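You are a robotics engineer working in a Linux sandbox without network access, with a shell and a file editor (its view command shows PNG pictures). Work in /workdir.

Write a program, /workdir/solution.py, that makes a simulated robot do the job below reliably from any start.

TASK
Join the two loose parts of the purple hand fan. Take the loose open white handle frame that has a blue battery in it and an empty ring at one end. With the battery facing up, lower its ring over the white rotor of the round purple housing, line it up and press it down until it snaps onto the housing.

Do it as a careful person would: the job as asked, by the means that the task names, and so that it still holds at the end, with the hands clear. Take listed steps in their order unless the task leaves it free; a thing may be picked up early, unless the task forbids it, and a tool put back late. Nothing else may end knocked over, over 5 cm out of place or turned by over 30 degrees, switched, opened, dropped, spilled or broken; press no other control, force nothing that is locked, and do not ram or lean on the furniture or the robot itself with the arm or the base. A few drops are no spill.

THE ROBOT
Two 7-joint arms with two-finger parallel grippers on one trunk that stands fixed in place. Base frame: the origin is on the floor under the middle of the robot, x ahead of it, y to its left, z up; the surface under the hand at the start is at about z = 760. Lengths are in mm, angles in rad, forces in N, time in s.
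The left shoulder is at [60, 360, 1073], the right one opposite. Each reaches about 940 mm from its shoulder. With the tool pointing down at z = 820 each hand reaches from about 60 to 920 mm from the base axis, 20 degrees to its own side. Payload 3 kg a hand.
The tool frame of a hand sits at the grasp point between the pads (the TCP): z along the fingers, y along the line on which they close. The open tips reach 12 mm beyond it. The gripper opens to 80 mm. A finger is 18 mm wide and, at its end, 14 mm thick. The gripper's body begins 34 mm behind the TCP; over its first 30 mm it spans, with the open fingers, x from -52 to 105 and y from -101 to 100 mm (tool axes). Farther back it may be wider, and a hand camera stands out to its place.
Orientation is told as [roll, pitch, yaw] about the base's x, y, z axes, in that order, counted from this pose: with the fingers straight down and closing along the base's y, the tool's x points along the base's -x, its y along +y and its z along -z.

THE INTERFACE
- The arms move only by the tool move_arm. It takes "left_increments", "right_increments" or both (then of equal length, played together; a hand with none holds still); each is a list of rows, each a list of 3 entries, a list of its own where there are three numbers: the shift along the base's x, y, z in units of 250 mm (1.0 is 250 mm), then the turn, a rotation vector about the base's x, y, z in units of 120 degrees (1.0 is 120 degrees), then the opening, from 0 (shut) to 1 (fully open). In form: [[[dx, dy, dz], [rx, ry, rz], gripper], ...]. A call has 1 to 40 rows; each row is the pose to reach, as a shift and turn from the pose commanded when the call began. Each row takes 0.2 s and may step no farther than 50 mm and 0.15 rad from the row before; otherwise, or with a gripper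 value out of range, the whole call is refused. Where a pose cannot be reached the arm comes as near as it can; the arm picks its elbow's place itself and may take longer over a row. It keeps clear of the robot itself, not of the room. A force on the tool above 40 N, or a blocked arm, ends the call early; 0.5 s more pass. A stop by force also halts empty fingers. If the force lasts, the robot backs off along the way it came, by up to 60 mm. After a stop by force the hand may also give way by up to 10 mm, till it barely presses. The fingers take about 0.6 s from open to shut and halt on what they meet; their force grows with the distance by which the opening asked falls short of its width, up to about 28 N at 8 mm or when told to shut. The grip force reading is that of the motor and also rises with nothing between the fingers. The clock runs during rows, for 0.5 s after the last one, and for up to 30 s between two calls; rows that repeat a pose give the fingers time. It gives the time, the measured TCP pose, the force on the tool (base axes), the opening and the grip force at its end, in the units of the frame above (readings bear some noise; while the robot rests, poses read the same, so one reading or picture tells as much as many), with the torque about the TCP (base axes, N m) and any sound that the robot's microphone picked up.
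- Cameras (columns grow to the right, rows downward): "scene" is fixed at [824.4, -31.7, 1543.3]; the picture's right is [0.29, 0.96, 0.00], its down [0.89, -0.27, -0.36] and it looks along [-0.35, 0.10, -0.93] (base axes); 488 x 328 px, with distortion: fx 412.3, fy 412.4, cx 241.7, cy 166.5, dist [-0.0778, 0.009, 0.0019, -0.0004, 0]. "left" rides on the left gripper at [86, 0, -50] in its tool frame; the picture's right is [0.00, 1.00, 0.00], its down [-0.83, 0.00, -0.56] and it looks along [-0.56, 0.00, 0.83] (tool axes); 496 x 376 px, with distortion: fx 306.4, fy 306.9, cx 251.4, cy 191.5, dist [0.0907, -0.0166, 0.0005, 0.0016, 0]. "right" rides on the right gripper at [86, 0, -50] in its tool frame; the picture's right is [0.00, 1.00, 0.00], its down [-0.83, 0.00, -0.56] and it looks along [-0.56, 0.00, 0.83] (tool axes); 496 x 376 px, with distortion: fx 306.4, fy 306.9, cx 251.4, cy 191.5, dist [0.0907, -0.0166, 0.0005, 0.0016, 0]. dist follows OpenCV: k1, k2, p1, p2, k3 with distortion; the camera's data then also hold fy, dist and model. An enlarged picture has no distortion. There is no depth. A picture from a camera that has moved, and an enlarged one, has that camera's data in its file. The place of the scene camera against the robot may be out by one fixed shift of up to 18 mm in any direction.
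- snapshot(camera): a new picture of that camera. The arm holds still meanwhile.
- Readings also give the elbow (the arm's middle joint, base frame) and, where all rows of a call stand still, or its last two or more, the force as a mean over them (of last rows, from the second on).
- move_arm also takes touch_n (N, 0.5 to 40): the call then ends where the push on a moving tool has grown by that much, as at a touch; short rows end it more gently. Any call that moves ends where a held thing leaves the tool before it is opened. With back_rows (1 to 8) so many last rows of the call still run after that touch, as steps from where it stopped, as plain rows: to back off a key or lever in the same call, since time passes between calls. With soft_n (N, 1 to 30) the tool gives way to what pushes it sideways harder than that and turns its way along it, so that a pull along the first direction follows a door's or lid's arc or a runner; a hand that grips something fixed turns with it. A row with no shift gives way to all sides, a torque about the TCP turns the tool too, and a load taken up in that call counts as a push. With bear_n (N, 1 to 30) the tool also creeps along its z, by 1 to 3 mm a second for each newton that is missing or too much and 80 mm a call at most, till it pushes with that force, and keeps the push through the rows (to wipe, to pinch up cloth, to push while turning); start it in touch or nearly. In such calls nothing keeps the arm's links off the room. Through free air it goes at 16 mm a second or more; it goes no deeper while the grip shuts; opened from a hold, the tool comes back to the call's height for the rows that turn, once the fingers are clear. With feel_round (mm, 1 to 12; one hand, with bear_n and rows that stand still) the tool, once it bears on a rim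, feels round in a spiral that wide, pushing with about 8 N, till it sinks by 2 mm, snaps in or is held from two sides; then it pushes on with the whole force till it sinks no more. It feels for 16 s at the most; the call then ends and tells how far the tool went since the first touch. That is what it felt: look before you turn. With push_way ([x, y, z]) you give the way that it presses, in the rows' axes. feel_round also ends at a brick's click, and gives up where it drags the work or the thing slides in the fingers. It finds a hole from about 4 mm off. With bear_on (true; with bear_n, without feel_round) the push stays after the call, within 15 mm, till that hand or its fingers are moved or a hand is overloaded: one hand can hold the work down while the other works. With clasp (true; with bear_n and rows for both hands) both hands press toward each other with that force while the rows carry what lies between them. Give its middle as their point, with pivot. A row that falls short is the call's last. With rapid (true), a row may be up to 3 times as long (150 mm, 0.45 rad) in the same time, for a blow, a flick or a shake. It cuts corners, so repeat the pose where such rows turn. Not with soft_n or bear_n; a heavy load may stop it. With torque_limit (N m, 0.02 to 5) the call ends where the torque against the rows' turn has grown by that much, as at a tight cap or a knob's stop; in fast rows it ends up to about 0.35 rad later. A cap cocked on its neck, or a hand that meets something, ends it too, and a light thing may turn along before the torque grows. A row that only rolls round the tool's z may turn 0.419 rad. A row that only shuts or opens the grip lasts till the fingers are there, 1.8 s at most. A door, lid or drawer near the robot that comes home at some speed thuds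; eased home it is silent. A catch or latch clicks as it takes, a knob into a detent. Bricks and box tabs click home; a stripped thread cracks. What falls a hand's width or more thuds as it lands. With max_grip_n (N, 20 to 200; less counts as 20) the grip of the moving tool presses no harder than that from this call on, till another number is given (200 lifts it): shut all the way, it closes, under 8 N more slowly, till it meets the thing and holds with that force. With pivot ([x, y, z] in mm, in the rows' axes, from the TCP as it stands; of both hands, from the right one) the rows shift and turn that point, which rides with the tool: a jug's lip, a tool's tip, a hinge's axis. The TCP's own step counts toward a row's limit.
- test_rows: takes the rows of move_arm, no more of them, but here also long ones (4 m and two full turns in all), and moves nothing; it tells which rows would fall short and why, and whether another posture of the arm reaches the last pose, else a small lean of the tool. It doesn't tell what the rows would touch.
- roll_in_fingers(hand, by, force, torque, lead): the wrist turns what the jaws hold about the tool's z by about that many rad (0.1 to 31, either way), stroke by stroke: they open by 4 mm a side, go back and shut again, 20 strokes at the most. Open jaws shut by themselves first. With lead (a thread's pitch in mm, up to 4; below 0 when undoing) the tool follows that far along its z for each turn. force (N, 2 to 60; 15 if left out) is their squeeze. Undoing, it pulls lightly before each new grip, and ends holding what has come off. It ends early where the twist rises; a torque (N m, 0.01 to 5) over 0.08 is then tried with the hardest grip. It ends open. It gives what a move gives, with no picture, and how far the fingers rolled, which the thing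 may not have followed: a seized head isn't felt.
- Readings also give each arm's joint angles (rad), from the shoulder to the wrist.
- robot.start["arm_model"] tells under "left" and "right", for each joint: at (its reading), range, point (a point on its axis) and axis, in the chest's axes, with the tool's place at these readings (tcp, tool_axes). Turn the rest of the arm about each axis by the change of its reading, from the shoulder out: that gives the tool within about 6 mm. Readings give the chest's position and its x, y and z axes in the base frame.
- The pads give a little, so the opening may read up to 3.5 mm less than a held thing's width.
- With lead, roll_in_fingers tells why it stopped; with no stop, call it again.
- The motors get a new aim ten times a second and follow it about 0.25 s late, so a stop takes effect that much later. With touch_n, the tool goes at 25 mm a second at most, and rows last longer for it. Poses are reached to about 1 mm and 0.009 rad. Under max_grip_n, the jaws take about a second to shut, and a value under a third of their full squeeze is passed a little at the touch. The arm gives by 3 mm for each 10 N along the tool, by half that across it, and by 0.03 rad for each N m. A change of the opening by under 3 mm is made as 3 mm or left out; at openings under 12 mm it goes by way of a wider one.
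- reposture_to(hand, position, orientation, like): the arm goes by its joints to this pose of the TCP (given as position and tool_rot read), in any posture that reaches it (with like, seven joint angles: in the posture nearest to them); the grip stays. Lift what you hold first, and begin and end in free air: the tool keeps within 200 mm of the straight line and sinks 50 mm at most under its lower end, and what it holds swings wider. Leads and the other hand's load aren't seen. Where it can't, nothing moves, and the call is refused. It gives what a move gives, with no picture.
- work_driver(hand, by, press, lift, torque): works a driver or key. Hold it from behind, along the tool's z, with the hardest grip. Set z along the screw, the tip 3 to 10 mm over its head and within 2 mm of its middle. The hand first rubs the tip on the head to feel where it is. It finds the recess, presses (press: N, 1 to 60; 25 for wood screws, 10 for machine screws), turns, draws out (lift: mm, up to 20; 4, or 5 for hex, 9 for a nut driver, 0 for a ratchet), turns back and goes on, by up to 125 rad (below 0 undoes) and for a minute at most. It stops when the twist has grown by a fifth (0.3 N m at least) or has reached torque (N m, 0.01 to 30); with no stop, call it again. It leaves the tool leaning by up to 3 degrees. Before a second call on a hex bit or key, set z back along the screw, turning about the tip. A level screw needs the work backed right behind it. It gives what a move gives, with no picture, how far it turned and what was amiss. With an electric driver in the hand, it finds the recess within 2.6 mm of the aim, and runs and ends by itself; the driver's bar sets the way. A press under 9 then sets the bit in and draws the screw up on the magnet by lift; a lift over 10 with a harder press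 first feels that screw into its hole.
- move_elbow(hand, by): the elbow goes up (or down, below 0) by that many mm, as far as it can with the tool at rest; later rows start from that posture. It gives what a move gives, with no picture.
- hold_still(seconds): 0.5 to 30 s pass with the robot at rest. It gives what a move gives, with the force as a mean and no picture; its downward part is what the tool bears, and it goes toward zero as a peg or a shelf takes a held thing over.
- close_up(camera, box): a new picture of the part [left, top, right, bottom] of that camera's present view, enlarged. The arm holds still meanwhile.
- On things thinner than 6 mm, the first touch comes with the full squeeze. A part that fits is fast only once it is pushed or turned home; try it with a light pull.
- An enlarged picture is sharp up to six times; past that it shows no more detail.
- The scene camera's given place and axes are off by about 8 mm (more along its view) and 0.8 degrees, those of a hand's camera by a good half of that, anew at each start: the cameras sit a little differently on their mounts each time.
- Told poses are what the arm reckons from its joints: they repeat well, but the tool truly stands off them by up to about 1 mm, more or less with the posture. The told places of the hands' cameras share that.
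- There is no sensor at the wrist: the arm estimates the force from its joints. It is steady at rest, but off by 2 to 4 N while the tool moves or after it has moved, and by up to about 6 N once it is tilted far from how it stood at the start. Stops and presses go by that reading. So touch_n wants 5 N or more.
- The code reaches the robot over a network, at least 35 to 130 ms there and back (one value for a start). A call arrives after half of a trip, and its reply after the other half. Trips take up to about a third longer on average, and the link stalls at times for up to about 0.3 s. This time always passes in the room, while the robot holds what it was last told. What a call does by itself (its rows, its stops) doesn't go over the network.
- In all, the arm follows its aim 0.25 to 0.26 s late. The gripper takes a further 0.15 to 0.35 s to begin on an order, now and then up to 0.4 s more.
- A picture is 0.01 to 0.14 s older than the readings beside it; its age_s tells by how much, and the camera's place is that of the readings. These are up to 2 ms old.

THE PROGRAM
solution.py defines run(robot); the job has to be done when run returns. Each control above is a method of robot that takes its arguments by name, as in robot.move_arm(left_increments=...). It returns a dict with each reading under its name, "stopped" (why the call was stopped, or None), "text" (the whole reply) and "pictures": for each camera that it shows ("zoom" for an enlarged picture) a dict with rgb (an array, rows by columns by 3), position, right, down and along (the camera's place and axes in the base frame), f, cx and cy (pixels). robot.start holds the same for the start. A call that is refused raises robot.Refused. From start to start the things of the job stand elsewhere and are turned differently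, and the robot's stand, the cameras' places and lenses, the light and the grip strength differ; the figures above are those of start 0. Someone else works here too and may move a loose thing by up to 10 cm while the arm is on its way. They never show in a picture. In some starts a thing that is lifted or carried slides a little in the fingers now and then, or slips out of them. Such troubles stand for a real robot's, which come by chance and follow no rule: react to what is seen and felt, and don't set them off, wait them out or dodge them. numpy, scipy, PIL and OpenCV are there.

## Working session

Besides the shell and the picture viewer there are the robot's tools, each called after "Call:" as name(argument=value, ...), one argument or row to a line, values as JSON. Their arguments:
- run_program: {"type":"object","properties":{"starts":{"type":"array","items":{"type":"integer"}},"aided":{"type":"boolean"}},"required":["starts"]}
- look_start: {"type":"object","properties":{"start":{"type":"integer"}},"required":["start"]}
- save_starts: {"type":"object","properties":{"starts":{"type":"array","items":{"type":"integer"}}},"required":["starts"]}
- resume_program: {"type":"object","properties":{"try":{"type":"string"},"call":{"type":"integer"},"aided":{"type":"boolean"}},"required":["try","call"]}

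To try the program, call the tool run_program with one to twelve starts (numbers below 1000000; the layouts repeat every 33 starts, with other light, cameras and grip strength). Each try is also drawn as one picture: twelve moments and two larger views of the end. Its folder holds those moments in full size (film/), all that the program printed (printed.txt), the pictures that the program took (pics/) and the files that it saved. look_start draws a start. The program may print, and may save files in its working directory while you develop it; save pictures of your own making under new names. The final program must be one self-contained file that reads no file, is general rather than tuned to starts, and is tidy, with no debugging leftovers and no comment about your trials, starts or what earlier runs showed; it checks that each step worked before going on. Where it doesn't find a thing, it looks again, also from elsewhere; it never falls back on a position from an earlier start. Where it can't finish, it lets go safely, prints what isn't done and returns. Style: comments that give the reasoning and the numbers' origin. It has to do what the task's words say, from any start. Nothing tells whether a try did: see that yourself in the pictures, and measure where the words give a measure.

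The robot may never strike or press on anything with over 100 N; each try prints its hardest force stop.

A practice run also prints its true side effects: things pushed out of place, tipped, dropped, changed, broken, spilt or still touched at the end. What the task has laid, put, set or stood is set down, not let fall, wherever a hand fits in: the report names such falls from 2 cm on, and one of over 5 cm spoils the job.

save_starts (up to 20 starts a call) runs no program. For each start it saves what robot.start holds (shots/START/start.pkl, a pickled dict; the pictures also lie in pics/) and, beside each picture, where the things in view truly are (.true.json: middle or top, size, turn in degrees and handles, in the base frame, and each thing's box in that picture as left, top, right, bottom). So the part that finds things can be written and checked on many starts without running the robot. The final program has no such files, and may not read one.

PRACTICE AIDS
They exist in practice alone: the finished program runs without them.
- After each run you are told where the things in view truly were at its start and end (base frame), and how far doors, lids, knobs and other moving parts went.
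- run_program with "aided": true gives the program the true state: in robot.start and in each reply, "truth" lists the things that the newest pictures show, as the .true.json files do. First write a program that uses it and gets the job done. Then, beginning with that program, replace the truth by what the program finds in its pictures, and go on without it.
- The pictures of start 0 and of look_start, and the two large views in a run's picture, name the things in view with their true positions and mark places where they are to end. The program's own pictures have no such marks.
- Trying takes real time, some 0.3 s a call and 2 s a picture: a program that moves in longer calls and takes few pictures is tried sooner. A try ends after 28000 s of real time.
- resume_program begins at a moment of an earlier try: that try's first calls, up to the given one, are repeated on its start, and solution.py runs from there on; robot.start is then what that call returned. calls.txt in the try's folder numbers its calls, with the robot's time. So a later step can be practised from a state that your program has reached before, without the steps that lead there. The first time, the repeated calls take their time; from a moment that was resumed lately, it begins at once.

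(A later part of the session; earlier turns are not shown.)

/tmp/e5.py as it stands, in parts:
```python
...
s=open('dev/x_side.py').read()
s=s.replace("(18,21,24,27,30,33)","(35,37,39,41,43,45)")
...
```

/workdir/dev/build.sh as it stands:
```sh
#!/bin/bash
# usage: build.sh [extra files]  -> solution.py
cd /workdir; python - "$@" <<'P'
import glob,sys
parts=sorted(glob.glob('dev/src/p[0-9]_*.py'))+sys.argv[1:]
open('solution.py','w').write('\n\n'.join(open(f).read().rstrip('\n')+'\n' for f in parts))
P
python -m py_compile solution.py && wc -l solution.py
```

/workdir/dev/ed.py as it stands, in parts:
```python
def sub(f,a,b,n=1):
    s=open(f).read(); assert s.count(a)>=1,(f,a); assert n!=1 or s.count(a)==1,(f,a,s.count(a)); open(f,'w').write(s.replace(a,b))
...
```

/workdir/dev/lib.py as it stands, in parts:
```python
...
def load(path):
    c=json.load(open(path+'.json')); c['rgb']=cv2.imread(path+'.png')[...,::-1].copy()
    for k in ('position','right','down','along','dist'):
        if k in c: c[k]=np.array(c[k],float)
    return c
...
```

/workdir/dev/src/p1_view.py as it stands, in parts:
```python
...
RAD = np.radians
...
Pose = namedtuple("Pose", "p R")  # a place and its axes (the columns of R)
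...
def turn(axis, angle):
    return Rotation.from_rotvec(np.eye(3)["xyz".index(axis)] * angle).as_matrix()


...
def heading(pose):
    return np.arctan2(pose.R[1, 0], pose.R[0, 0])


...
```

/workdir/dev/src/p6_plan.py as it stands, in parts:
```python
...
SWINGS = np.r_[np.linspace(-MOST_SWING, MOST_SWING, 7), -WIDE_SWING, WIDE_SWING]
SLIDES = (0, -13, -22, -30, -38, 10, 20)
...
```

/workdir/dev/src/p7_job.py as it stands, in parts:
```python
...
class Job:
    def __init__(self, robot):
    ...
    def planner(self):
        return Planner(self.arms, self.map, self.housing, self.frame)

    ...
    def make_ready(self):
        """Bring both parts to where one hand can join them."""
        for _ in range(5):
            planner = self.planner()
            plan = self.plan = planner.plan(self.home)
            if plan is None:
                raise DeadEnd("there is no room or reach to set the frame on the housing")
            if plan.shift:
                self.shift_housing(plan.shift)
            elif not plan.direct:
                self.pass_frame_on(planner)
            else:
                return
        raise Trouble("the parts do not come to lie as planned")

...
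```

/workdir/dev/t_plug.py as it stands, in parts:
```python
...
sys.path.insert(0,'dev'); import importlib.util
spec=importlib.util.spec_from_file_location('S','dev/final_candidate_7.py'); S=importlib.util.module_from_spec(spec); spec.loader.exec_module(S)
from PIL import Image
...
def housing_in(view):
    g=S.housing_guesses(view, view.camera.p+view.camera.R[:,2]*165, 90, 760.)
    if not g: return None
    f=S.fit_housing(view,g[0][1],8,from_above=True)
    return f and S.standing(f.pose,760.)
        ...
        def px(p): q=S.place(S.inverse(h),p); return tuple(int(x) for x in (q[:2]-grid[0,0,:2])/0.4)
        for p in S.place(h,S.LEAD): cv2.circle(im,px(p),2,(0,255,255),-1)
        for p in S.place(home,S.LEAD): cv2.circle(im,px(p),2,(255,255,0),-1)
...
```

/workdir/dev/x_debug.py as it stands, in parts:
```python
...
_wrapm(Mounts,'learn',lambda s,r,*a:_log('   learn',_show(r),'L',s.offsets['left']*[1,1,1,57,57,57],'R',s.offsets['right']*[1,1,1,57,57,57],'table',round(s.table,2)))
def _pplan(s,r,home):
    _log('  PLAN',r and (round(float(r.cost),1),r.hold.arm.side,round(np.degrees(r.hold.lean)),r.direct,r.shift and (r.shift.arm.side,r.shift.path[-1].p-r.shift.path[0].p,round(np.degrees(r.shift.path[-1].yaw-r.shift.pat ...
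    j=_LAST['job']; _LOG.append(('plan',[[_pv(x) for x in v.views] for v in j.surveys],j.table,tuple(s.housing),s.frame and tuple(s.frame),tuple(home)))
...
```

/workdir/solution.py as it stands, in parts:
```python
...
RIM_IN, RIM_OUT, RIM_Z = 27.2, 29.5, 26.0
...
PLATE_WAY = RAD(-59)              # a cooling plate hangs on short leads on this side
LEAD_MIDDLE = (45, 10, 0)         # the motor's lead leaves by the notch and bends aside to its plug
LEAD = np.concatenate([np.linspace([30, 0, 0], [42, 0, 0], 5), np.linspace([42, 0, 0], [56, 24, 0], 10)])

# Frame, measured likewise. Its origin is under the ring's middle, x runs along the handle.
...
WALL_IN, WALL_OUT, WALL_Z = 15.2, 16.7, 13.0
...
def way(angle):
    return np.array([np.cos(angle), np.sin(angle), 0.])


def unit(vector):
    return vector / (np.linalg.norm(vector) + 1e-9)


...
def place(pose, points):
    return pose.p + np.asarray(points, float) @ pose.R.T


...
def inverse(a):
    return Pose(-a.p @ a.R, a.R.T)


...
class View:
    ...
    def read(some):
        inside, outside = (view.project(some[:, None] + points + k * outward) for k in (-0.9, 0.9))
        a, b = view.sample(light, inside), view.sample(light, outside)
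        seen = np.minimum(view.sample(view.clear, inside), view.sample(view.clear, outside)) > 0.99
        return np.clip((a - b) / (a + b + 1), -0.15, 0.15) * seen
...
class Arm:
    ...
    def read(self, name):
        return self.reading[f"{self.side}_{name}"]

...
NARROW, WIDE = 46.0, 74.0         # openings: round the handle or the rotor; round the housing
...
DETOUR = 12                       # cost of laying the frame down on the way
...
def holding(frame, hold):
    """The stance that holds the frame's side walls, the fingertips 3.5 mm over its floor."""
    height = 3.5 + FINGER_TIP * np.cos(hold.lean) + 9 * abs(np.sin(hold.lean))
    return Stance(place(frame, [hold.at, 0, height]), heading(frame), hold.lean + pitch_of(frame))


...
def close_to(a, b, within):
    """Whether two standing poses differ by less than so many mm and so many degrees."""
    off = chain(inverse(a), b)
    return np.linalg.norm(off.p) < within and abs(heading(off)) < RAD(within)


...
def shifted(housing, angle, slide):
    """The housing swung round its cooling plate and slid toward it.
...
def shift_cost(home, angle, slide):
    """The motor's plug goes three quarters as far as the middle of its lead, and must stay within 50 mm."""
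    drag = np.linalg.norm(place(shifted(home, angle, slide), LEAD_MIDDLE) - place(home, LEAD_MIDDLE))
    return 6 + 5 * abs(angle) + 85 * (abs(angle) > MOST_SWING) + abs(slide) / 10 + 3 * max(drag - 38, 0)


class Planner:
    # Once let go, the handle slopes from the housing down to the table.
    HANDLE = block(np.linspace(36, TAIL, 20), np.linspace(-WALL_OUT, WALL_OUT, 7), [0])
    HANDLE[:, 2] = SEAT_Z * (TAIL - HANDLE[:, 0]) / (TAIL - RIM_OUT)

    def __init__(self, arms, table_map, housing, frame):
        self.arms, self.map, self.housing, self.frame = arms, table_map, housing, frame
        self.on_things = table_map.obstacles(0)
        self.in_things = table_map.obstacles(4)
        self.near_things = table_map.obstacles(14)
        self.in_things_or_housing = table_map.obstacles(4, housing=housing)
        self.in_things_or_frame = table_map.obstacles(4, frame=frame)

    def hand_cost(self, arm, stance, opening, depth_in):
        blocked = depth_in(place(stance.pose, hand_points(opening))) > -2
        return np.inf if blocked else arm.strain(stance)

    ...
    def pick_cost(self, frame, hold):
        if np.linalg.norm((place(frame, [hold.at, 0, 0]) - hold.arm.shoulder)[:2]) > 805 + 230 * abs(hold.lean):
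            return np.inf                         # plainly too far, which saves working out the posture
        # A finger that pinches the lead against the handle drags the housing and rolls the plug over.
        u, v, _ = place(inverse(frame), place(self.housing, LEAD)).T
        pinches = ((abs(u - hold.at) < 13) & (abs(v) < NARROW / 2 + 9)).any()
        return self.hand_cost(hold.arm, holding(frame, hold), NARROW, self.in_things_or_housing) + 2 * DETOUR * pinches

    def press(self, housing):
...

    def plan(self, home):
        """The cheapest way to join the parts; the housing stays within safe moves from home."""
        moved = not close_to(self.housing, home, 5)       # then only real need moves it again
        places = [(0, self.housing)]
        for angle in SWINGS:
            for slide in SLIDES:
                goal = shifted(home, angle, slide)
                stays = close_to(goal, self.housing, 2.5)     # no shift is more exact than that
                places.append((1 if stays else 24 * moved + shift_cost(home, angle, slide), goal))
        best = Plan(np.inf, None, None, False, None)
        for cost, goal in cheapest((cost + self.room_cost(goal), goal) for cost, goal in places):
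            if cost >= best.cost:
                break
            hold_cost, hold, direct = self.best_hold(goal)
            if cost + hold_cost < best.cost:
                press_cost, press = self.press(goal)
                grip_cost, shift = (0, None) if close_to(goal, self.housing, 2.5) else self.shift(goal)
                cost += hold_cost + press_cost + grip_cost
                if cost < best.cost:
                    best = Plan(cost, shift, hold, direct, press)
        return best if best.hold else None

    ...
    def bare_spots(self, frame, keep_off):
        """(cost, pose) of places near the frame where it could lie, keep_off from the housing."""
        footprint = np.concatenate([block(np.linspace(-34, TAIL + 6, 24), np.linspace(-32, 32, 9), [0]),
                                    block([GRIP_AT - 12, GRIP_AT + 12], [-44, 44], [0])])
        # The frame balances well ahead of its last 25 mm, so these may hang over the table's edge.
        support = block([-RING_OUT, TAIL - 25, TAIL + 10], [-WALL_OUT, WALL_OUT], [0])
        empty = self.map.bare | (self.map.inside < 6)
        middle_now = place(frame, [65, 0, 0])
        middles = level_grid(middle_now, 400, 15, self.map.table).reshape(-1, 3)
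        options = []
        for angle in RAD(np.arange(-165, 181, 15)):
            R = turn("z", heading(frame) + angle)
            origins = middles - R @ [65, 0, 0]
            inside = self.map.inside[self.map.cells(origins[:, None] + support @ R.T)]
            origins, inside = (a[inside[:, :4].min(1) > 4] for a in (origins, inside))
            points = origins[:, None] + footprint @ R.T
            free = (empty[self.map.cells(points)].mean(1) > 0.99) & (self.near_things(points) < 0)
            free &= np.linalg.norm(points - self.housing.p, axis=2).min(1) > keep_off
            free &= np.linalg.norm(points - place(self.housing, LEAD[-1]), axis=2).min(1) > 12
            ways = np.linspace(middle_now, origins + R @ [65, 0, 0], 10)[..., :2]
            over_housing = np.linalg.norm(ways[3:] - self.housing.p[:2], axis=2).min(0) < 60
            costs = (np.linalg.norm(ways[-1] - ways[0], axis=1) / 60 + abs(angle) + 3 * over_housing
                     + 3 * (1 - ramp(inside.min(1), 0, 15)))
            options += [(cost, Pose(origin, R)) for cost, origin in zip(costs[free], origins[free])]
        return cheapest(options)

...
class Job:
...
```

View /workdir/dev/plugs.png

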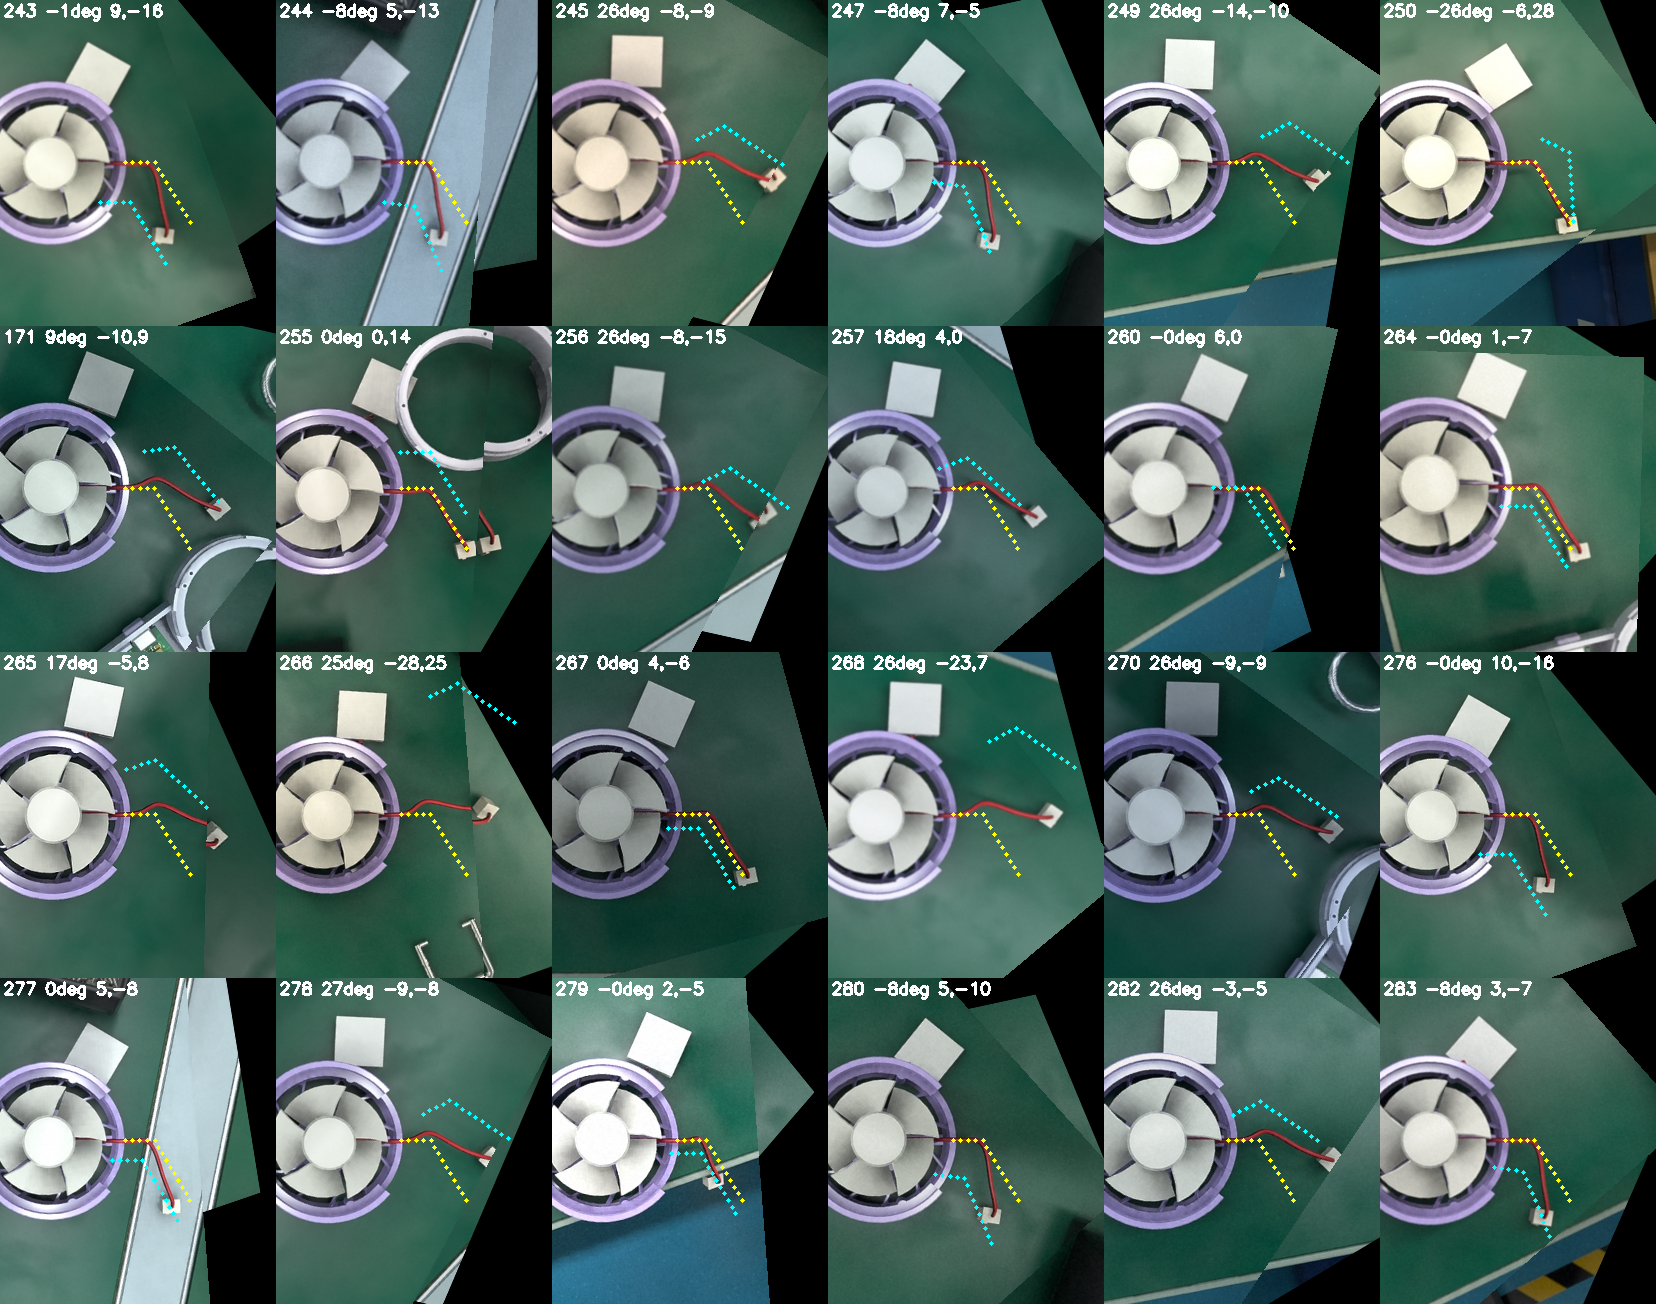

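```bash
cd /workdir && cp -r dev/src dev/src_ctx16a && python - <<'E'
exec(open('dev/ed.py').read())
sub(V,'''LEAD_MIDDLE = (45, 10, 0)         # the motor's lead leaves by the notch and bends aside to its plug
LEAD = np.concatenate([np.linspace([30, 0, 0], [42, 0, 0], 5), np.linspace([42, 0, 0], [56, 24, 0], 10)])
''','''# The motor's lead leaves by the notch and bends aside to its plug.
LEAD_BEND, LEAD_MIDDLE, PLUG = (42, 0, 0), (45, 10, 0), (56, 24, 0)
''')
sub(P,'''class Planner:
''','''def lead_of(housing, home):
    """Points of the motor's lead, its plug last.

    When the housing is shifted the plug hangs back: the lead beyond its bend turns three
    quarters of the way toward where the plug lay.
    """
    root, bend, plug = place(housing, [[RIM_OUT, 0, 0], LEAD_BEND, PLUG])
    towards = unit(3 * unit(place(home, PLUG) - bend) + unit(plug - bend))
    return np.r_[np.linspace(root, bend, 5), np.linspace(bend, bend + np.linalg.norm(plug - bend) * towards, 10)]


class Planner:
''')
sub(P,'''    def __init__(self, arms, table_map, housing, frame):
        self.arms, self.map, self.housing, self.frame = arms, table_map, housing, frame
''','''    def __init__(self, arms, table_map, housing, home, frame):
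        self.arms, self.map, self.housing, self.home, self.frame = arms, table_map, housing, home, frame
        self.lead = lead_of(housing, home)
''')
sub(P,'''        # A finger that pinches the lead against the handle drags the housing and rolls the plug over.
        u, v, _ = place(inverse(frame), place(self.housing, LEAD)).T
        pinches = ((abs(u - hold.at) < 13) & (abs(v) < NARROW / 2 + 9)).any()
        return self.hand_cost(hold.arm, holding(frame, hold), NARROW, self.in_things_or_housing) + 2 * DETOUR * pinches
''','''        # A finger that pinches the lead against the handle drags the housing, and one that so much
        # as grazes the 7 mm plug rolls it over. Under the handle both are out of its way.
        u, v, _ = np.abs(place(inverse(frame), self.lead) - [hold.at, 0, 0]).T
        meets = (u < 13) & (v < NARROW / 2 + 9)
        meets[-1] = u[-1] < 17 and v[-1] < NARROW / 2 + 19
        harm = 2 * DETOUR * (meets & (v > WALL_OUT - 4)).any()
        return self.hand_cost(hold.arm, holding(frame, hold), NARROW, self.in_things_or_housing) + harm
''')
sub(P,'''    def plan(self, home):
        """The cheapest way to join the parts; the housing stays within safe moves from home."""
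        moved = not close_to(self.housing, home, 5)       # then only real need moves it again
''','''    def plan(self):
        """The cheapest way to join the parts; the housing stays within safe moves from home."""
        moved = not close_to(self.housing, self.home, 5)  # then only real need moves it again
''')
sub(P,"goal = shifted(home, angle, slide)","goal = shifted(self.home, angle, slide)")
sub(P,"24 * moved + shift_cost(home, angle, slide)","24 * moved + shift_cost(self.home, angle, slide)")
sub(P,"points - place(self.housing, LEAD[-1]), axis=2).min(1) > 12","points - self.lead[-1], axis=2).min(1) > 12")
sub(J,"Planner(self.arms, self.map, self.housing, self.frame)","Planner(self.arms, self.map, self.housing, self.home, self.frame)")
sub(J,"planner.plan(self.home)","planner.plan()")
sub(D,"def _pplan(s,r,home):\n","def _pplan(s,r):\n    home=s.home\n")
E
dev/build.sh && cp solution.py dev/trial_8.py && cp dev/final_candidate_7.py solution.py
sed -e 's/final_candidate_7/trial_8/' -e 's/for p in S.place(h,S.LEAD)/for p in S.lead_of(h,home)/' -e '/S.place(home,S.LEAD)/d' dev/t_plug.py > dev/t_plug2.py && python dev/t_plug2.py runs/078_* runs/079_* runs/099_* runs/118_* && python -c "
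import cv2; im=cv2.imread('dev/plugs.png'); cv2.imwrite('dev/plugs.png',cv2.resize(im,None,fx=.7,fy=.7,interpolation=cv2.INTER_AREA))"; grep -n "home" dev/src/p7_job.py; ls dev/t_*.py | tr '\n' ' '; ls shots | wc -l
```

```text
1775 solution.py
24
21:        self.home = None                      # the housing before this program moved it
50:        return Planner(self.arms, self.map, self.housing, self.home, self.frame)
191:                    self.home = found
dev/t_064.py dev/t_bar.py dev/t_bat.py dev/t_bathead.py dev/t_cache.py dev/t_cached.py dev/t_cal.py dev/t_coarse.py dev/t_crash.py dev/t_crop.py dev/t_dbg.py dev/t_dbg2.py dev/t_draw.py dev/t_feat.py dev/t_fits.py dev/t_guess.py dev/t_held.py dev/t_held2.py dev/t_held3.py dev/t_hfit.py dev/t_l2.py dev/t_l2b.py dev/t_l2c.py dev/t_lead.py dev/t_map.py dev/t_mapdiff.py dev/t_maps3.py dev/t_moved.py dev/t_plans.py dev/t_plans_all.py dev/t_plate.py dev/t_plug.py dev/t_plug2.py dev/t_rail.py dev/t_refit.py dev/t_rest.py dev/t_ring.py dev/t_risk.py dev/t_rot.py dev/t_routes.py dev/t_sc.py dev/t_seat.py dev/t_seat2.py dev/t_seat3.py dev/t_seat4.py dev/t_side.py dev/t_slips.py dev/t_slips2.py dev/t_why.py dev/t_why2.py dev/t_yaw.py 66
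```

View /workdir/dev/plugs.png

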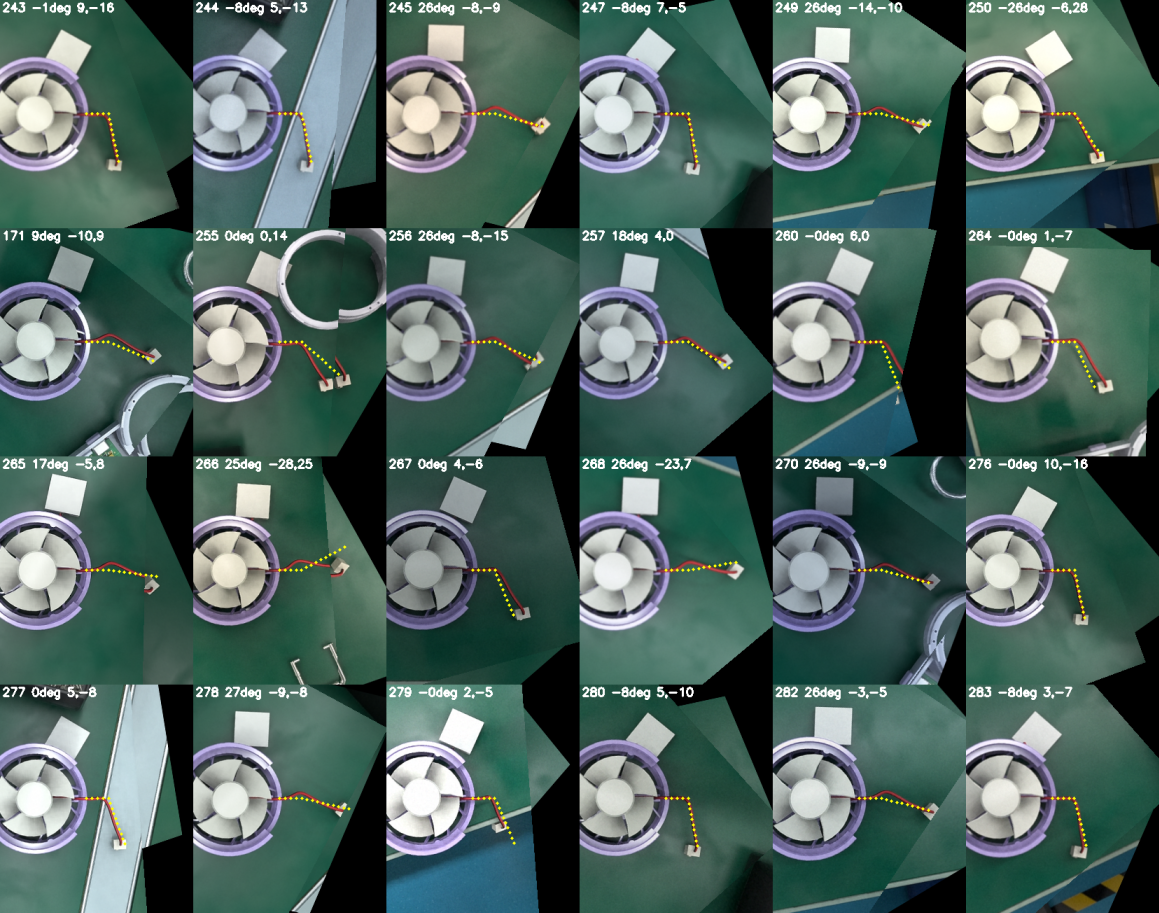

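```bash
cd /workdir && cat dev/t_plans_all.py | head -50; cat dev/t_lead.py | head -40
```

```text
exec(open('dev/lib.py').read())
import time
from multiprocessing import Pool
def one(d):
  out=[]; seen=set()
  for i,e in enumerate([e for e in pickle.load(open(d+'/log.pkl','rb')) if e[0]=='plan']):
    sv,table,h,f,home=unplan(e); key=float(sv[0][0].rgb.sum())
    if key in seen: continue
    seen.add(key)
    M=TableMap(sv,table,h,f)
    r=FakeRobot(int(d.split('start')[1])%33); arms=[Arm(r,'left'),Arm(r,'right')]
    t=time.process_time(); s=os.path.basename(d)+'(L%d) #%d'%(int(d.split('start')[1])%33,i)
    for _ in range(4):
        P=Planner(arms,M,h,f); p=P.plan(home)
        if p is None: s+=' NOPLAN'; break
        if p.shift:
            a,b=p.shift.path[0],p.shift.path[-1]; h=Pose(np.r_[b.p[:2],table],turn('z',b.yaw-a.yaw)@h.R)
            s+=f' shift({p.shift.arm.side[0]}{np.degrees(a.pitch):.0f},{np.linalg.norm(b.p-a.p):.0f}mm,{np.degrees(b.yaw-a.yaw):.0f}deg,drag{np.linalg.norm(place(h,LEAD_MIDDLE)-place(home,LEAD_MIDDLE)):.0f},c{p.cost:.0f})'
        elif not p.direct:
            spot,hold=P.resting_place(f,RIM_OUT+15,P.picking_holds()[:6],P.seating_holds(h)[:6])
            if spot is None: s+=' NOREST'; break
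            s+=f' relay({hold.arm.side[0]}{np.degrees(hold.lean):.0f}@{hold.at:.0f},{np.linalg.norm(spot.p-f.p):.0f}mm,{np.degrees(wrap(heading(spot)-heading(f))):.0f}deg)'; f=spot
        else: s+=f' join({p.hold.arm.side[0]}{np.degrees(p.hold.lean):.0f},c{p.cost:.0f},room{P.room_cost(h)})'; break
    out.append(s+f' {time.process_time()-t:.0f}s')
  return '\n'.join(out)
ds=[d for a in sys.argv[1:] for d in sorted(glob.glob('/workdir/runs/%s'%a)) if os.path.exists(d+'/log.pkl')]
with Pool(2) as p:
    for l in p.imap(one,ds): print(l)
exec(open('dev/lib.py').read())
for n in range(33):
    th=[]
    for f in sorted(glob.glob(f'shots/{n}/pics/*.true.json')): th+=json.load(open(f))['things']
    hs=[t for t in th if t['name']=='motor housing' and t['tilt']==0]
    fs=[t for t in th if t['name']=='handle frame' and t['tilt']==0]
    if not hs: print(n,'no housing'); continue
    h=hs[0]; H=Pose(np.r_[h['centre'][:2],760.],turn('z',RAD(h['yaw']-90)))
    s=f'L{n}'
    for nm in ('motor plug','motor lead','cooling plate'):
        c=[place(inverse(H),t['centre']) for t in th if t['name']==nm]
        c=[x for x in c if np.linalg.norm(x[:2])<80]
        s+=f' {nm[-4:]} {np.round(c[0]) if c else None}'
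    if fs:
        f=fs[0]; R=turn('z',RAD(f['yaw']-90)); F=Pose(np.r_[f['centre'][:2],760.]-R@[51.5,0,0],R)
        fing=place(F,block(np.linspace(47,65,7),np.r_[np.linspace(-37,-17,9),np.linspace(17,37,9)],[0]))
        q=place(inverse(H),fing)[:,:2]
        line=np.concatenate([np.linspace([30,0],[42,0],8),np.linspace([42,0],[56,24],16)])
        s+=f' finger-lead {np.linalg.norm(q[:,None]-line,axis=2).min():.0f}  circle {np.linalg.norm(q-[45,10],axis=1).min():.0f}'
    print(s)
```

```bash
cd /workdir && cat dev/lib.py | head -12; cat > dev/t_lead2.py <<'E'
exec(open('dev/lib.py').read())
for n in range(33):
    th=[]
    for f in sorted(glob.glob(f'shots/{n}/pics/*.true.json')): th+=json.load(open(f))['things']
    hs=[t for t in th if t['name']=='motor housing' and t['tilt']==0]
    fs=[t for t in th if t['name']=='handle frame' and t['tilt']==0]
    if not hs or not fs: print(n,'missing'); continue
    h=hs[0]; H=Pose(np.r_[h['centre'][:2],760.],turn('z',RAD(h['yaw']-90)))
    f=fs[0]; R=turn('z',RAD(f['yaw']-90)); F=Pose(np.r_[f['centre'][:2],760.]-R@[51.5,0,0],R)
    hits=[]
    for a in SWINGS[:7]:
      for sl in SLIDES:
        G=shifted(H,a,sl)
        u,v,_=np.abs(place(inverse(F),lead_of(G,H))-[56,0,0]).T
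        m=(u<13)&(v<32); m[-1]=u[-1]<17 and v[-1]<42
        if (m&(v>12.7)).any(): hits.append((round(np.degrees(a)),sl))
    q=place(inverse(F),lead_of(H,H)[-1])
    if hits or (abs(q[0]-56)<50 and abs(q[1])<70): print('L',n,'plug in frame axes',q[:2].round(),'blocked',len(hits),hits[:12])
E
python dev/t_lead2.py
```

```text
import json,glob,os,sys,numpy as np,cv2
for f in sorted(glob.glob('/workdir/dev/src/p[1-6]_*.py')): exec(open(f).read())
np.set_printoptions(precision=2,suppress=True,linewidth=200)
def load(path):
    c=json.load(open(path+'.json')); c['rgb']=cv2.imread(path+'.png')[...,::-1].copy()
    for k in ('position','right','down','along','dist'):
        if k in c: c[k]=np.array(c[k],float)
    return c
MOUNT_R=np.array([[0,1,0],[-.8277,0,-.5613],[-.5613,0,.8277]]).T
def tool_of(v):
    R=v.told.R@MOUNT_R.T; return Pose(v.told.p-R@[86,0,-50],R)
def draw(v,pose,edges,S=2,col=(0,0,255),im=None):
L 0 plug in frame axes [25. 47.] blocked 3 [(17, -38), (26, -30), (26, -38)]
1 missing
3 missing
4 missing
5 missing
7 missing
8 missing
9 missing
10 missing
14 missing
17 missing
22 missing
L 23 plug in frame axes [84. 33.] blocked 11 [(-26, 0), (-26, 10), (-26, 20), (-17, 0), (-17, 10), (-17, 20), (-9, 10), (-9, 20), (0, 10), (0, 20), (9, 20)]
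24 missing
25 missing
26 missing
27 missing
30 missing
```

```bash
cd /workdir && dev/build.sh && cp solution.py dev/final_candidate_8.py; python -m pyflakes solution.py 2>/dev/null; awk 'length>120' solution.py | wc -l
```

```text
1775 solution.py
0
```

Call:
run_program(
  starts=[282],
)

```text
start 282: the program ran to its end; ended at 137 s after 64 calls; force stops 0; side effects: none; picture: runs/119_start282/film.png
truly, at the start (base frame, mm): motor housing middle [695.0, -88.0, 773.0], turned 119.0 degrees; square hanging loop middle [629.0, -226.0, 761.0], turned 159.0 degrees; small screw middle [505.0, -445.0, 761.0], turned -159.0 degrees; small screw middle [525.0, -444.0, 761.0], turned -123.0 degrees; small screw middle [523.0, -453.0, 761.0], turned 50.0 degrees; small screw middle [504.0, -459.0, 761.0], turned 36.0 degrees; small screw middle [518.0, -462.0, 761.0], turned 115.0 degrees; driver lever middle [448.0, -514.0, 802.0], turned to -0.0 degrees (shut 0.0, open 7.0); small screw middle [515.0, -471.0, 761.0], turned -162.0 degrees; electric screwdriver middle [440.0, -510.0, 778.0], turned -116.0 degrees; screw tray middle [670.0, -408.0, 773.0], turned -129.0 degrees; fan rotor middle [695.0, -88.0, 793.0], turned to 0.0 degrees (shut 0.0, open 360.0); driver bit middle [539.0, -559.0, 778.0], turned to 0.0 degrees (shut 0.0, open 360.0); screw tray middle [745.0, -360.0, 773.0], turned -131.0 degrees; cooling plate middle [735.0, -111.0, 762.0], turned 53.0 degrees; motor lead middle [726.0, -62.0, 775.0]
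truly, at the end (base frame, mm): motor housing middle [693.0, -99.0, 776.0], turned 145.0 degrees; driver bit middle [539.0, -559.0, 778.0], turned to 0.0 degrees (shut 0.0, open 360.0); driver lever middle [448.0, -514.0, 802.0], turned to -0.0 degrees (shut 0.0, open 7.0); small screw middle [556.0, -489.0, 761.0], turned -149.0 degrees; small screw middle [556.0, -482.0, 761.0], turned 141.0 degrees; small screw middle [562.0, -472.0, 761.0], turned -124.0 degrees; small screw middle [554.0, -468.0, 761.0], turned 91.0 degrees; small screw middle [545.0, -469.0, 761.0], turned 81.0 degrees; small screw middle [538.0, -464.0, 761.0], turned -6.0 degrees; small screw middle [552.0, -456.0, 761.0], turned -94.0 degrees; small screw middle [544.0, -457.0, 761.0], turned -67.0 degrees; electric screwdriver middle [440.0, -510.0, 778.0], turned -116.0 degrees; screw tray middle [670.0, -408.0, 773.0], turned -129.0 degrees; air speed tester middle [492.0, -786.0, 778.0], turned -135.0 degrees; vane wheel middle [560.0, -800.0, 783.0], turned to 0.0 degrees (shut 0.0, open 360.0); rear shell middle [299.0, -615.0, 793.0], turned -131.0 degrees
truly, parts that move: driver lever turns from 0 (shut) to 7 (open) degrees: -0 at the start, -0 to -0 on the way, -0 at the end; fan rotor turns from 0 (shut) to 360 (open) degrees: 0 at the start, 0 to 0.1 on the way, 0.1 at the end; driver bit turns from 0 (shut) to 360 (open) degrees: 0 at the start, 0 to 0 on the way, 0 at the end; fan rotor turns from 0 (shut) to 360 (open) degrees: 0 at the start, 0 to 0 on the way, 0 at the end; fan button slides from 0 (shut) to 1 (open) mm: -0 at the start, -0 to -0 on the way, -0 at the end; fan rotor turns from 0 (shut) to 360 (open) degrees: -0 at the start, -0 to -0 on the way, -0 at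 the end; vane wheel turns from 0 (shut) to 360 (open) degrees: 0 at the start, 0 to 0 on the way, 0 at the end; long carton flap turns from 0 (shut) to 180 (open) degrees: 215.6 at the start, 215.6 to 215.6 on the way, 215.6 at the end
The frame is snapped onto the housing.
```

```bash
cd /workdir && cat dev/x_resume.py; echo ------; cat dev/x_home.py; echo -----; tail -n +58 dev/x_debug.py; python - <<'E'
exec(open('/workdir/dev/t_plug.py').read().split('tiles=[]')[0])
for n in ('011','036','077','109'):
    h=housing_in(load(f'runs/118_start282/pics/{n}_zoom.png')); print(n,h.p.round(1),np.degrees(S.heading(h)).round(1))
E
```

```text
_run2=run
def run(robot):
    robot.start["pictures"]={c:robot.snapshot(camera=c)["pictures"][c] for c in ("scene","left","right")}
    _run2(robot)
------
_plan0=Planner.plan
Planner.plan=lambda s,home:_plan0(s,Pose(np.array([723.97,-103.06,759.73]),turn("z",RAD(-16.72))))
-----
_wrapm(Job,'__init__',lambda s,r,*a:_LAST.update(job=s))
_run=run
def run(robot):
    try: _run(robot)
    finally:
        _log('end t',_LAST.get('t'),'cpu',round(_time.process_time()-_T0)); _pk.dump(_LOG,open('log.pkl','wb'))
011 [695.2 -92.4 760. ] 30.2
036 [695.1 -98.  760. ] 56.3
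077 [ 690.4 -103.4  760. ] 56.7
109 [ 693.4 -102.9  760. ] 55.1
```

```bash
cd /workdir && cat > dev/x_home.py <<'E'
Job.planner=lambda s:Planner(s.arms,s.map,s.housing,Pose(np.array([695.,-88.,760.]),turn("z",RAD(29.5))),s.frame)
E
dev/build.sh dev/x_debug.py dev/x_resume.py dev/x_home.py
```

```text
1849 solution.py
```

Call:
resume_program(
  try="118_start282",
  call=79,
)

```text
start 282: the program ran to its end; ended at 384 s after 117 calls; force stops 0; side effects: plug was pushed out of place; picture: runs/120_start282/film.png
truly, at the start (base frame, mm): motor housing middle [695.0, -88.0, 773.0], turned 119.0 degrees; square hanging loop middle [629.0, -226.0, 761.0], turned 159.0 degrees; small screw middle [505.0, -445.0, 761.0], turned -159.0 degrees; small screw middle [525.0, -444.0, 761.0], turned -123.0 degrees; small screw middle [523.0, -453.0, 761.0], turned 50.0 degrees; small screw middle [504.0, -459.0, 761.0], turned 36.0 degrees; small screw middle [518.0, -462.0, 761.0], turned 115.0 degrees; driver lever middle [448.0, -514.0, 802.0], turned to -0.0 degrees (shut 0.0, open 7.0); small screw middle [515.0, -471.0, 761.0], turned -162.0 degrees; electric screwdriver middle [440.0, -510.0, 778.0], turned -116.0 degrees; screw tray middle [670.0, -408.0, 773.0], turned -129.0 degrees; fan rotor middle [695.0, -88.0, 793.0], turned to 0.0 degrees (shut 0.0, open 360.0); driver bit middle [539.0, -559.0, 778.0], turned to 0.0 degrees (shut 0.0, open 360.0); screw tray middle [745.0, -360.0, 773.0], turned -131.0 degrees; cooling plate middle [735.0, -111.0, 762.0], turned 53.0 degrees; motor lead middle [726.0, -62.0, 775.0]
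truly, at the end (base frame, mm): motor housing middle [698.0, -96.0, 776.0], turned 141.0 degrees; driver bit middle [539.0, -559.0, 778.0], turned to 0.0 degrees (shut 0.0, open 360.0); driver lever middle [448.0, -514.0, 802.0], turned to -0.0 degrees (shut 0.0, open 7.0); small screw middle [556.0, -489.0, 761.0], turned -149.0 degrees; small screw middle [556.0, -482.0, 761.0], turned 141.0 degrees; small screw middle [562.0, -472.0, 761.0], turned -124.0 degrees; small screw middle [554.0, -468.0, 761.0], turned 91.0 degrees; small screw middle [545.0, -469.0, 761.0], turned 81.0 degrees; small screw middle [538.0, -464.0, 761.0], turned -6.0 degrees; small screw middle [552.0, -456.0, 761.0], turned -94.0 degrees; small screw middle [544.0, -457.0, 761.0], turned -67.0 degrees; electric screwdriver middle [440.0, -510.0, 778.0], turned -116.0 degrees; screw tray middle [670.0, -408.0, 773.0], turned -129.0 degrees; air speed tester middle [492.0, -786.0, 778.0], turned -135.0 degrees; vane wheel middle [560.0, -800.0, 783.0], turned to 0.0 degrees (shut 0.0, open 360.0); rear shell middle [299.0, -615.0, 793.0], turned -131.0 degrees
truly, parts that move: driver lever turns from 0 (shut) to 7 (open) degrees: -0 at the start, -0 to -0 on the way, -0 at the end; fan rotor turns from 0 (shut) to 360 (open) degrees: 0 at the start, -0.5 to 0.2 on the way, -0.5 at the end; driver bit turns from 0 (shut) to 360 (open) degrees: 0 at the start, 0 to 0 on the way, 0 at the end; fan rotor turns from 0 (shut) to 360 (open) degrees: 0 at the start, 0 to 0 on the way, -0 at the end; fan button slides from 0 (shut) to 1 (open) mm: -0 at the start, -0 to -0 on the way, -0 at the end; fan rotor turns from 0 (shut) to 360 (open) degrees: -0 at the start, -0 to -0 on the way, -0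 at the end; vane wheel turns from 0 (shut) to 360 (open) degrees: 0 at the start, 0 to 0 on the way, 0 at the end; fan rotor turns from 0 (shut) to 360 (open) degrees: -0 at the start, -0 to -0 on the way, -0 at the end
Trouble: a finger came down on something.
Trouble: the right arm was stopped: stopped in row 5 (right hand): the held thing left the tool; the commanded pose is now the measured one.
The frame is snapped onto the housing.
```

```bash
cd /workdir && grep -v "fit_\|battery" runs/120_start282/log.txt | cut -c1-200 | sed -n 1,75p; ls runs/120_start282/pics | grep png | tr '\n' ' '
```

```text
look_round t None cpu 0
survey t None cpu 1
     move l 2 [ 576.69  548.02 1030.  ] [20.  0.] err [-0.29 -0.12 -0.4 ] F [0.7, -0.8, 0.4] gap 80.0 q3 -0.312 q7 -0.012    
     move r 4 [ 699.16 -159.64 1070.38] [-75.    34.14] err [-0.16 -0.06 -0.08] F [-0.1, 0.8, -0.1] gap 80.0 q3 0.162 q7 1.288    
     move r 3 [ 671.37 -212.82 1070.38] [-75.    34.14] err [-0.37 -0.18 -0.68] F [-0.8, 0.6, 1.1] gap 80.0 q3 0.134 q7 1.189    
     move r 3 [ 645.98 -131.86 1070.38] [-75.    34.14] err [-0.38  0.26  0.32] F [-1.4, 0.3, 0.3] gap 80.0 q3 0.188 q7 1.285    
inspect_housing t 165.2 cpu 1
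     move r 8 [ 703.16 -145.64  861.36] [-75.    34.14] err [ 0.24  0.64 -0.56] F [-1.2, 0.4, -0.5] gap 80.0 q3 0.175 q7 1.098    
     move r 17 [ 700.52 -104.    872.4 ] [-0. 10.] err [-0.32 -0.1  -0.6 ] F [-0.3, 0.1, 0.3] gap 80.0 q3 0.148 q7 0.387    
   learn [694.79 -99.22 760.39   0.     0.    55.12] L [0. 0. 0. 0. 0. 0.] R [ 2.12 -2.74  8.91  0.05  0.04 -0.  ] table 760.39
survey t 173.7 cpu 4
survey t 173.7 cpu 4
survey t 173.7 cpu 4
survey t 173.7 cpu 8
     move r 19 [ 830.84 -167.64 1070.77] [-105.     34.14] err [-0.34 -1.06 -0.27] F [-1.5, 0.9, -0.5] gap 80.0 q3 0.035 q7 1.745    
     move r 3 [ 799.95 -219.08 1070.77] [-105.     34.14] err [ 0.15 -0.22 -0.37] F [-0.6, 0.4, 0.7] gap 80.0 q3 0.03 q7 1.637    
     move r 3 [ 779.4  -136.76 1070.77] [-105.     34.14] err [-0.    0.16 -0.87] F [0.9, -0.6, 0.2] gap 80.0 q3 0.056 q7 1.728    
  PLAN (12.0, 'right', 0, np.False_, None) room 0
pass_frame_on t 185.4 cpu 14
  REST (array([ 751.1 , -201.82,  760.39,    0.  ,    0.  ,  -25.  ]), 'right', 0, 84)
pick_frame t 185.4 cpu 15
     move r 19 [721.15 -37.72 852.5 ] [-10.  12.] err [ 0.05 -0.18 -0.8 ] F [-0.7, 1.2, -0.9] gap 80.0 q3 0.18 q7 0.611    
   learn [668.22 -28.18 760.39   0.     0.    -9.92] L [0. 0. 0. 0. 0. 0.] R [ 2.11 -2.82  9.05  0.03  0.04 -0.  ] table 760.39
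     move r 3 [750.96 -42.65 845.89] [-9.92  0.  ] err [-0.26 -0.35  0.11] F [0.0, 0.4, -0.5] gap 46.0 q3 0.119 q7 0.653    
     move r 2 [750.96 -42.65 800.89] [-9.92  0.  ] err [ 0.04 -0.05 -0.29] F [-0.6, 0.3, 0.5] gap 46.0 q3 0.112 q7 0.653    
     move r 6 [750.96 -42.65 775.89] [-9.92  0.  ] err [ 1.84 -1.75  4.81] F [-1.1, -0.6, 3.4] gap 46.2 q3 0.101 q7 0.66 stopped in row 6 (right hand): the force on the tool changed by as much as was 
clear_hands t 201.5 cpu 16
     move r 7 [752.8  -44.4  870.39] [-10.31   0.  ] err [-0.2   0.2  -0.49] F [-0.4, 1.2, 0.1] gap 46.0 q3 0.113 q7 0.649    
look_round t 203.5 cpu 16
survey t 203.5 cpu 16
     move r 10 [ 716.34 -136.56 1070.77] [-60.    34.14] err [-0.44  0.46 -0.07] F [-0.7, -0.6, 0.5] gap 80.0 q3 0.169 q7 1.166    
     move r 3 [ 689.86 -190.4  1070.77] [-60.    34.14] err [-0.46  0.5  -0.17] F [-0.5, 0.9, 0.3] gap 80.0 q3 0.148 q7 1.066    
     move r 3 [ 662.51 -110.08 1070.77] [-60.    34.14] err [-0.51  0.68 -0.47] F [-0.2, 0.8, 0.2] gap 80.0 q3 0.19 q7 1.157    
inspect_housing t 208.9 cpu 16
     move r 8 [ 716.34 -136.56  861.76] [-60.    34.14] err [-0.34  0.06 -1.16] F [-1.1, 0.6, 0.8] gap 80.0 q3 0.161 q7 0.986    
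     move r 17 [703.02 -97.02 872.8 ] [15. 10.] err [-0.22  0.22 -1.1 ] F [0.7, 0.1, -0.4] gap 80.0 q3 0.162 q7 0.169    
   learn [695.05 -99.32 760.4    0.     0.    54.83] L [0. 0. 0. 0. 0. 0.] R [ 2.08 -2.86  9.05  0.04  0.04 -0.  ] table 760.4
survey t 216.2 cpu 17
survey t 216.2 cpu 17
survey t 216.2 cpu 17
survey t 216.2 cpu 22
     move r 20 [ 807.64  -95.57 1063.7 ] [130.71  29.27] err [-0.64  1.37 -0.8 ] F [1.9, 0.9, 0.3] gap 80.0 q3 0.25 q7 -1.648    
     move r 2 [ 811.51  -95.51 1070.77] [135.    34.14] err [-0.71  0.31 -1.07] F [2.2, -0.7, 0.3] gap 80.0 q3 0.23 q7 -1.656    
     move r 3 [ 785.58 -149.62 1070.77] [135.    34.14] err [-0.58  0.42 -0.37] F [1.0, -0.7, -0.8] gap 80.0 q3 0.23 q7 -1.625    
     move r 3 [ 757.41  -69.58 1070.77] [135.    34.14] err [-0.71  0.48 -0.97] F [2.9, -0.7, 0.3] gap 80.0 q3 0.25 q7 -1.539    
  PLAN (12.0, 'right', 0, np.False_, None) room 0
pass_frame_on t 230.2 cpu 31
  REST (array([ 746.79, -234.22,  760.4 ,    0.  ,    0.  ,  -10.  ]), 'right', 0, 84)
pick_frame t 230.2 cpu 33
     move r 20 [726.37 -42.78 895.44] [8.13 6.  ] err [-0.07  0.08 -0.34] F [-0.5, 0.0, 1.4] gap 80.0 q3 0.14 q7 0.332    
     move r 5 [721.94 -38.95 852.5 ] [-10.  12.] err [-0.24  0.65 -0.6 ] F [-1.1, 0.8, 0.8] gap 80.0 q3 0.119 q7 0.588    
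   learn [667.89 -28.53 760.4    0.     0.    -9.89] L [0. 0. 0. 0. 0. 0.] R [ 2.08 -2.93  9.12  0.01  0.04 -0.  ] table 760.4
     move r 3 [750.64 -42.96 845.9 ] [-9.89  0.  ] err [-0.54  0.46 -0.8 ] F [0.7, -0.1, 0.2] gap 46.0 q3 0.061 q7 0.62    
     move r 2 [750.64 -42.96 800.9 ] [-9.89  0.  ] err [-0.44  0.36 -1.  ] F [1.5, 0.4, 1.1] gap 46.0 q3 0.058 q7 0.62    
     move r 6 [750.64 -42.96 775.9 ] [-9.89  0.  ] err [ 1.46 -1.74  2.8 ] F [-0.3, -2.6, 6.2] gap 46.6 q3 0.051 q7 0.623    
     move r 2 [750.64 -42.96 778.4 ] [-9.89  0.  ] err [ 0.96 -0.34  1.9 ] F [0.0, -0.5, 4.8] gap 46.4 q3 0.051 q7 0.623    
     move r 5 [750.64 -42.96 778.4 ] [-9.89  0.  ] err [ 0.46 -0.04  2.8 ] F [0.5, -0.6, 7.6] gap 32.9 q3 0.051 q7 0.63    
put_frame_down t 253.8 cpu 34
carry t 253.8 cpu 34
     move r 20 [ 803.15 -211.16  795.29] [-10.   0.] err [-0.85  0.86 -0.79] F [1.2, 1.3, -0.6] gap 32.9 q3 0.03 q7 0.38    
     move r 5 [ 829.51 -248.81  795.29] [-10.   0.] err [-0.41  0.41 -0.39] F [0.6, 2.2, 0.7] gap 32.9 q3 0.024 q7 0.323    
     move r 8 [ 829.51 -248.81  774.9 ] [-10.   0.] err [0.39 0.51 6.4 ] F [0.8, 0.8, 2.4] gap 32.9 q3 0.021 q7 0.328 stopped in row 8 (right hand): the force on the tool changed by as much as was ask
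let_go t 263.2 cpu 35
     move r 5 [ 829.9 -248.3  781.3] [-9.97 -0.11] err [0. 0. 0.] F [1.0, 0.9, 2.1] gap 45.8 q3 0.021 q7 0.328    
     move r 6 [ 829.9 -248.3  816.3] [-9.97 -0.11] err [-0.1  0.1 -0.1] F [0.8, 0.8, -0.5] gap 45.8 q3 0.021 q7 0.328    
  PLAN (0.0, 'right', 0, np.True_, None) room 0
pick_frame t 267.0 cpu 35
     move r 6 [ 801.94 -243.95  852.5 ] [-10.  12.] err [-0.44 -0.25 -0.4 ] F [0.1, 0.0, 1.5] gap 79.9 q3 0.051 q7 0.311    
   learn [ 746.14 -232.32  760.4     0.      0.    -10.05] L [0. 0. 0. 0. 0. 0.] R [ 2.09 -2.95  9.14  0.01  0.04 -0.  ] table 760.4
     move r 3 [ 801.28 -242.1   845.9 ] [-10.05   0.  ] err [0.32 0.1  0.1 ] F [0.0, 0.9, -0.8] gap 45.8 q3 0.021 q7 0.344    
     move r 2 [ 801.28 -242.1   800.9 ] [-10.05   0.  ] err [-0.58  0.1  -0.3 ] F [1.3, 0.5, -0.4] gap 45.8 q3 0.019 q7 0.344    
     move r 6 [ 801.28 -242.1   775.9 ] [-10.05   0.  ] err [-0.28  0.3   0.  ] F [0.2, 0.8, 0.5] gap 45.8 q3 0.019 q7 0.342    
     move r 5 [ 801.28 -242.1   775.9 ] [-10.05   0.  ] err [-0.28  0.2   0.  ] F [-0.1, 0.8, 1.2] gap 33.2 q3 0.019 q7 0.342    
carry t 276.5 cpu 37
     move r 19 [727.36 -53.88 830.9 ] [54.83  0.  ] err [  56.44 -157.12  -38.3 ] F [0.3, -0.9, 3.3] gap 0.0 q3 0.084 q7 0.063 stopped in row 5 (right hand): the held thing left the tool; the commande
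098_right.png 100_scene.png 101_left.png 102_right.png 105_right.png 107_right.png 109_right.png 112_zoom.png 114_zoom.png 117_right.png 119_right.png 121_right.png 124_right.png 130_right.png 133_right.png 135_right.png 137_zoom.png 139_zoom.png 143_right.png 145_right.png 147_right.png 151_right.png 164_right.png 174_right.png 176_right.png 179_right.png 181_right.png 183_right.png 185_right.png 188_right.png 190_zoom.png 192_zoom.png 194_right.png 196_right.png 198_right.png 201_right.png 207_right.png 214_right.png 217_right.png 221_right.png 228_right.png 
```

```bash
cd /workdir && cat > solution.py <<'E'
def run(robot):
    robot.hold_still(seconds=1)
E
```

```text
(no output)
```

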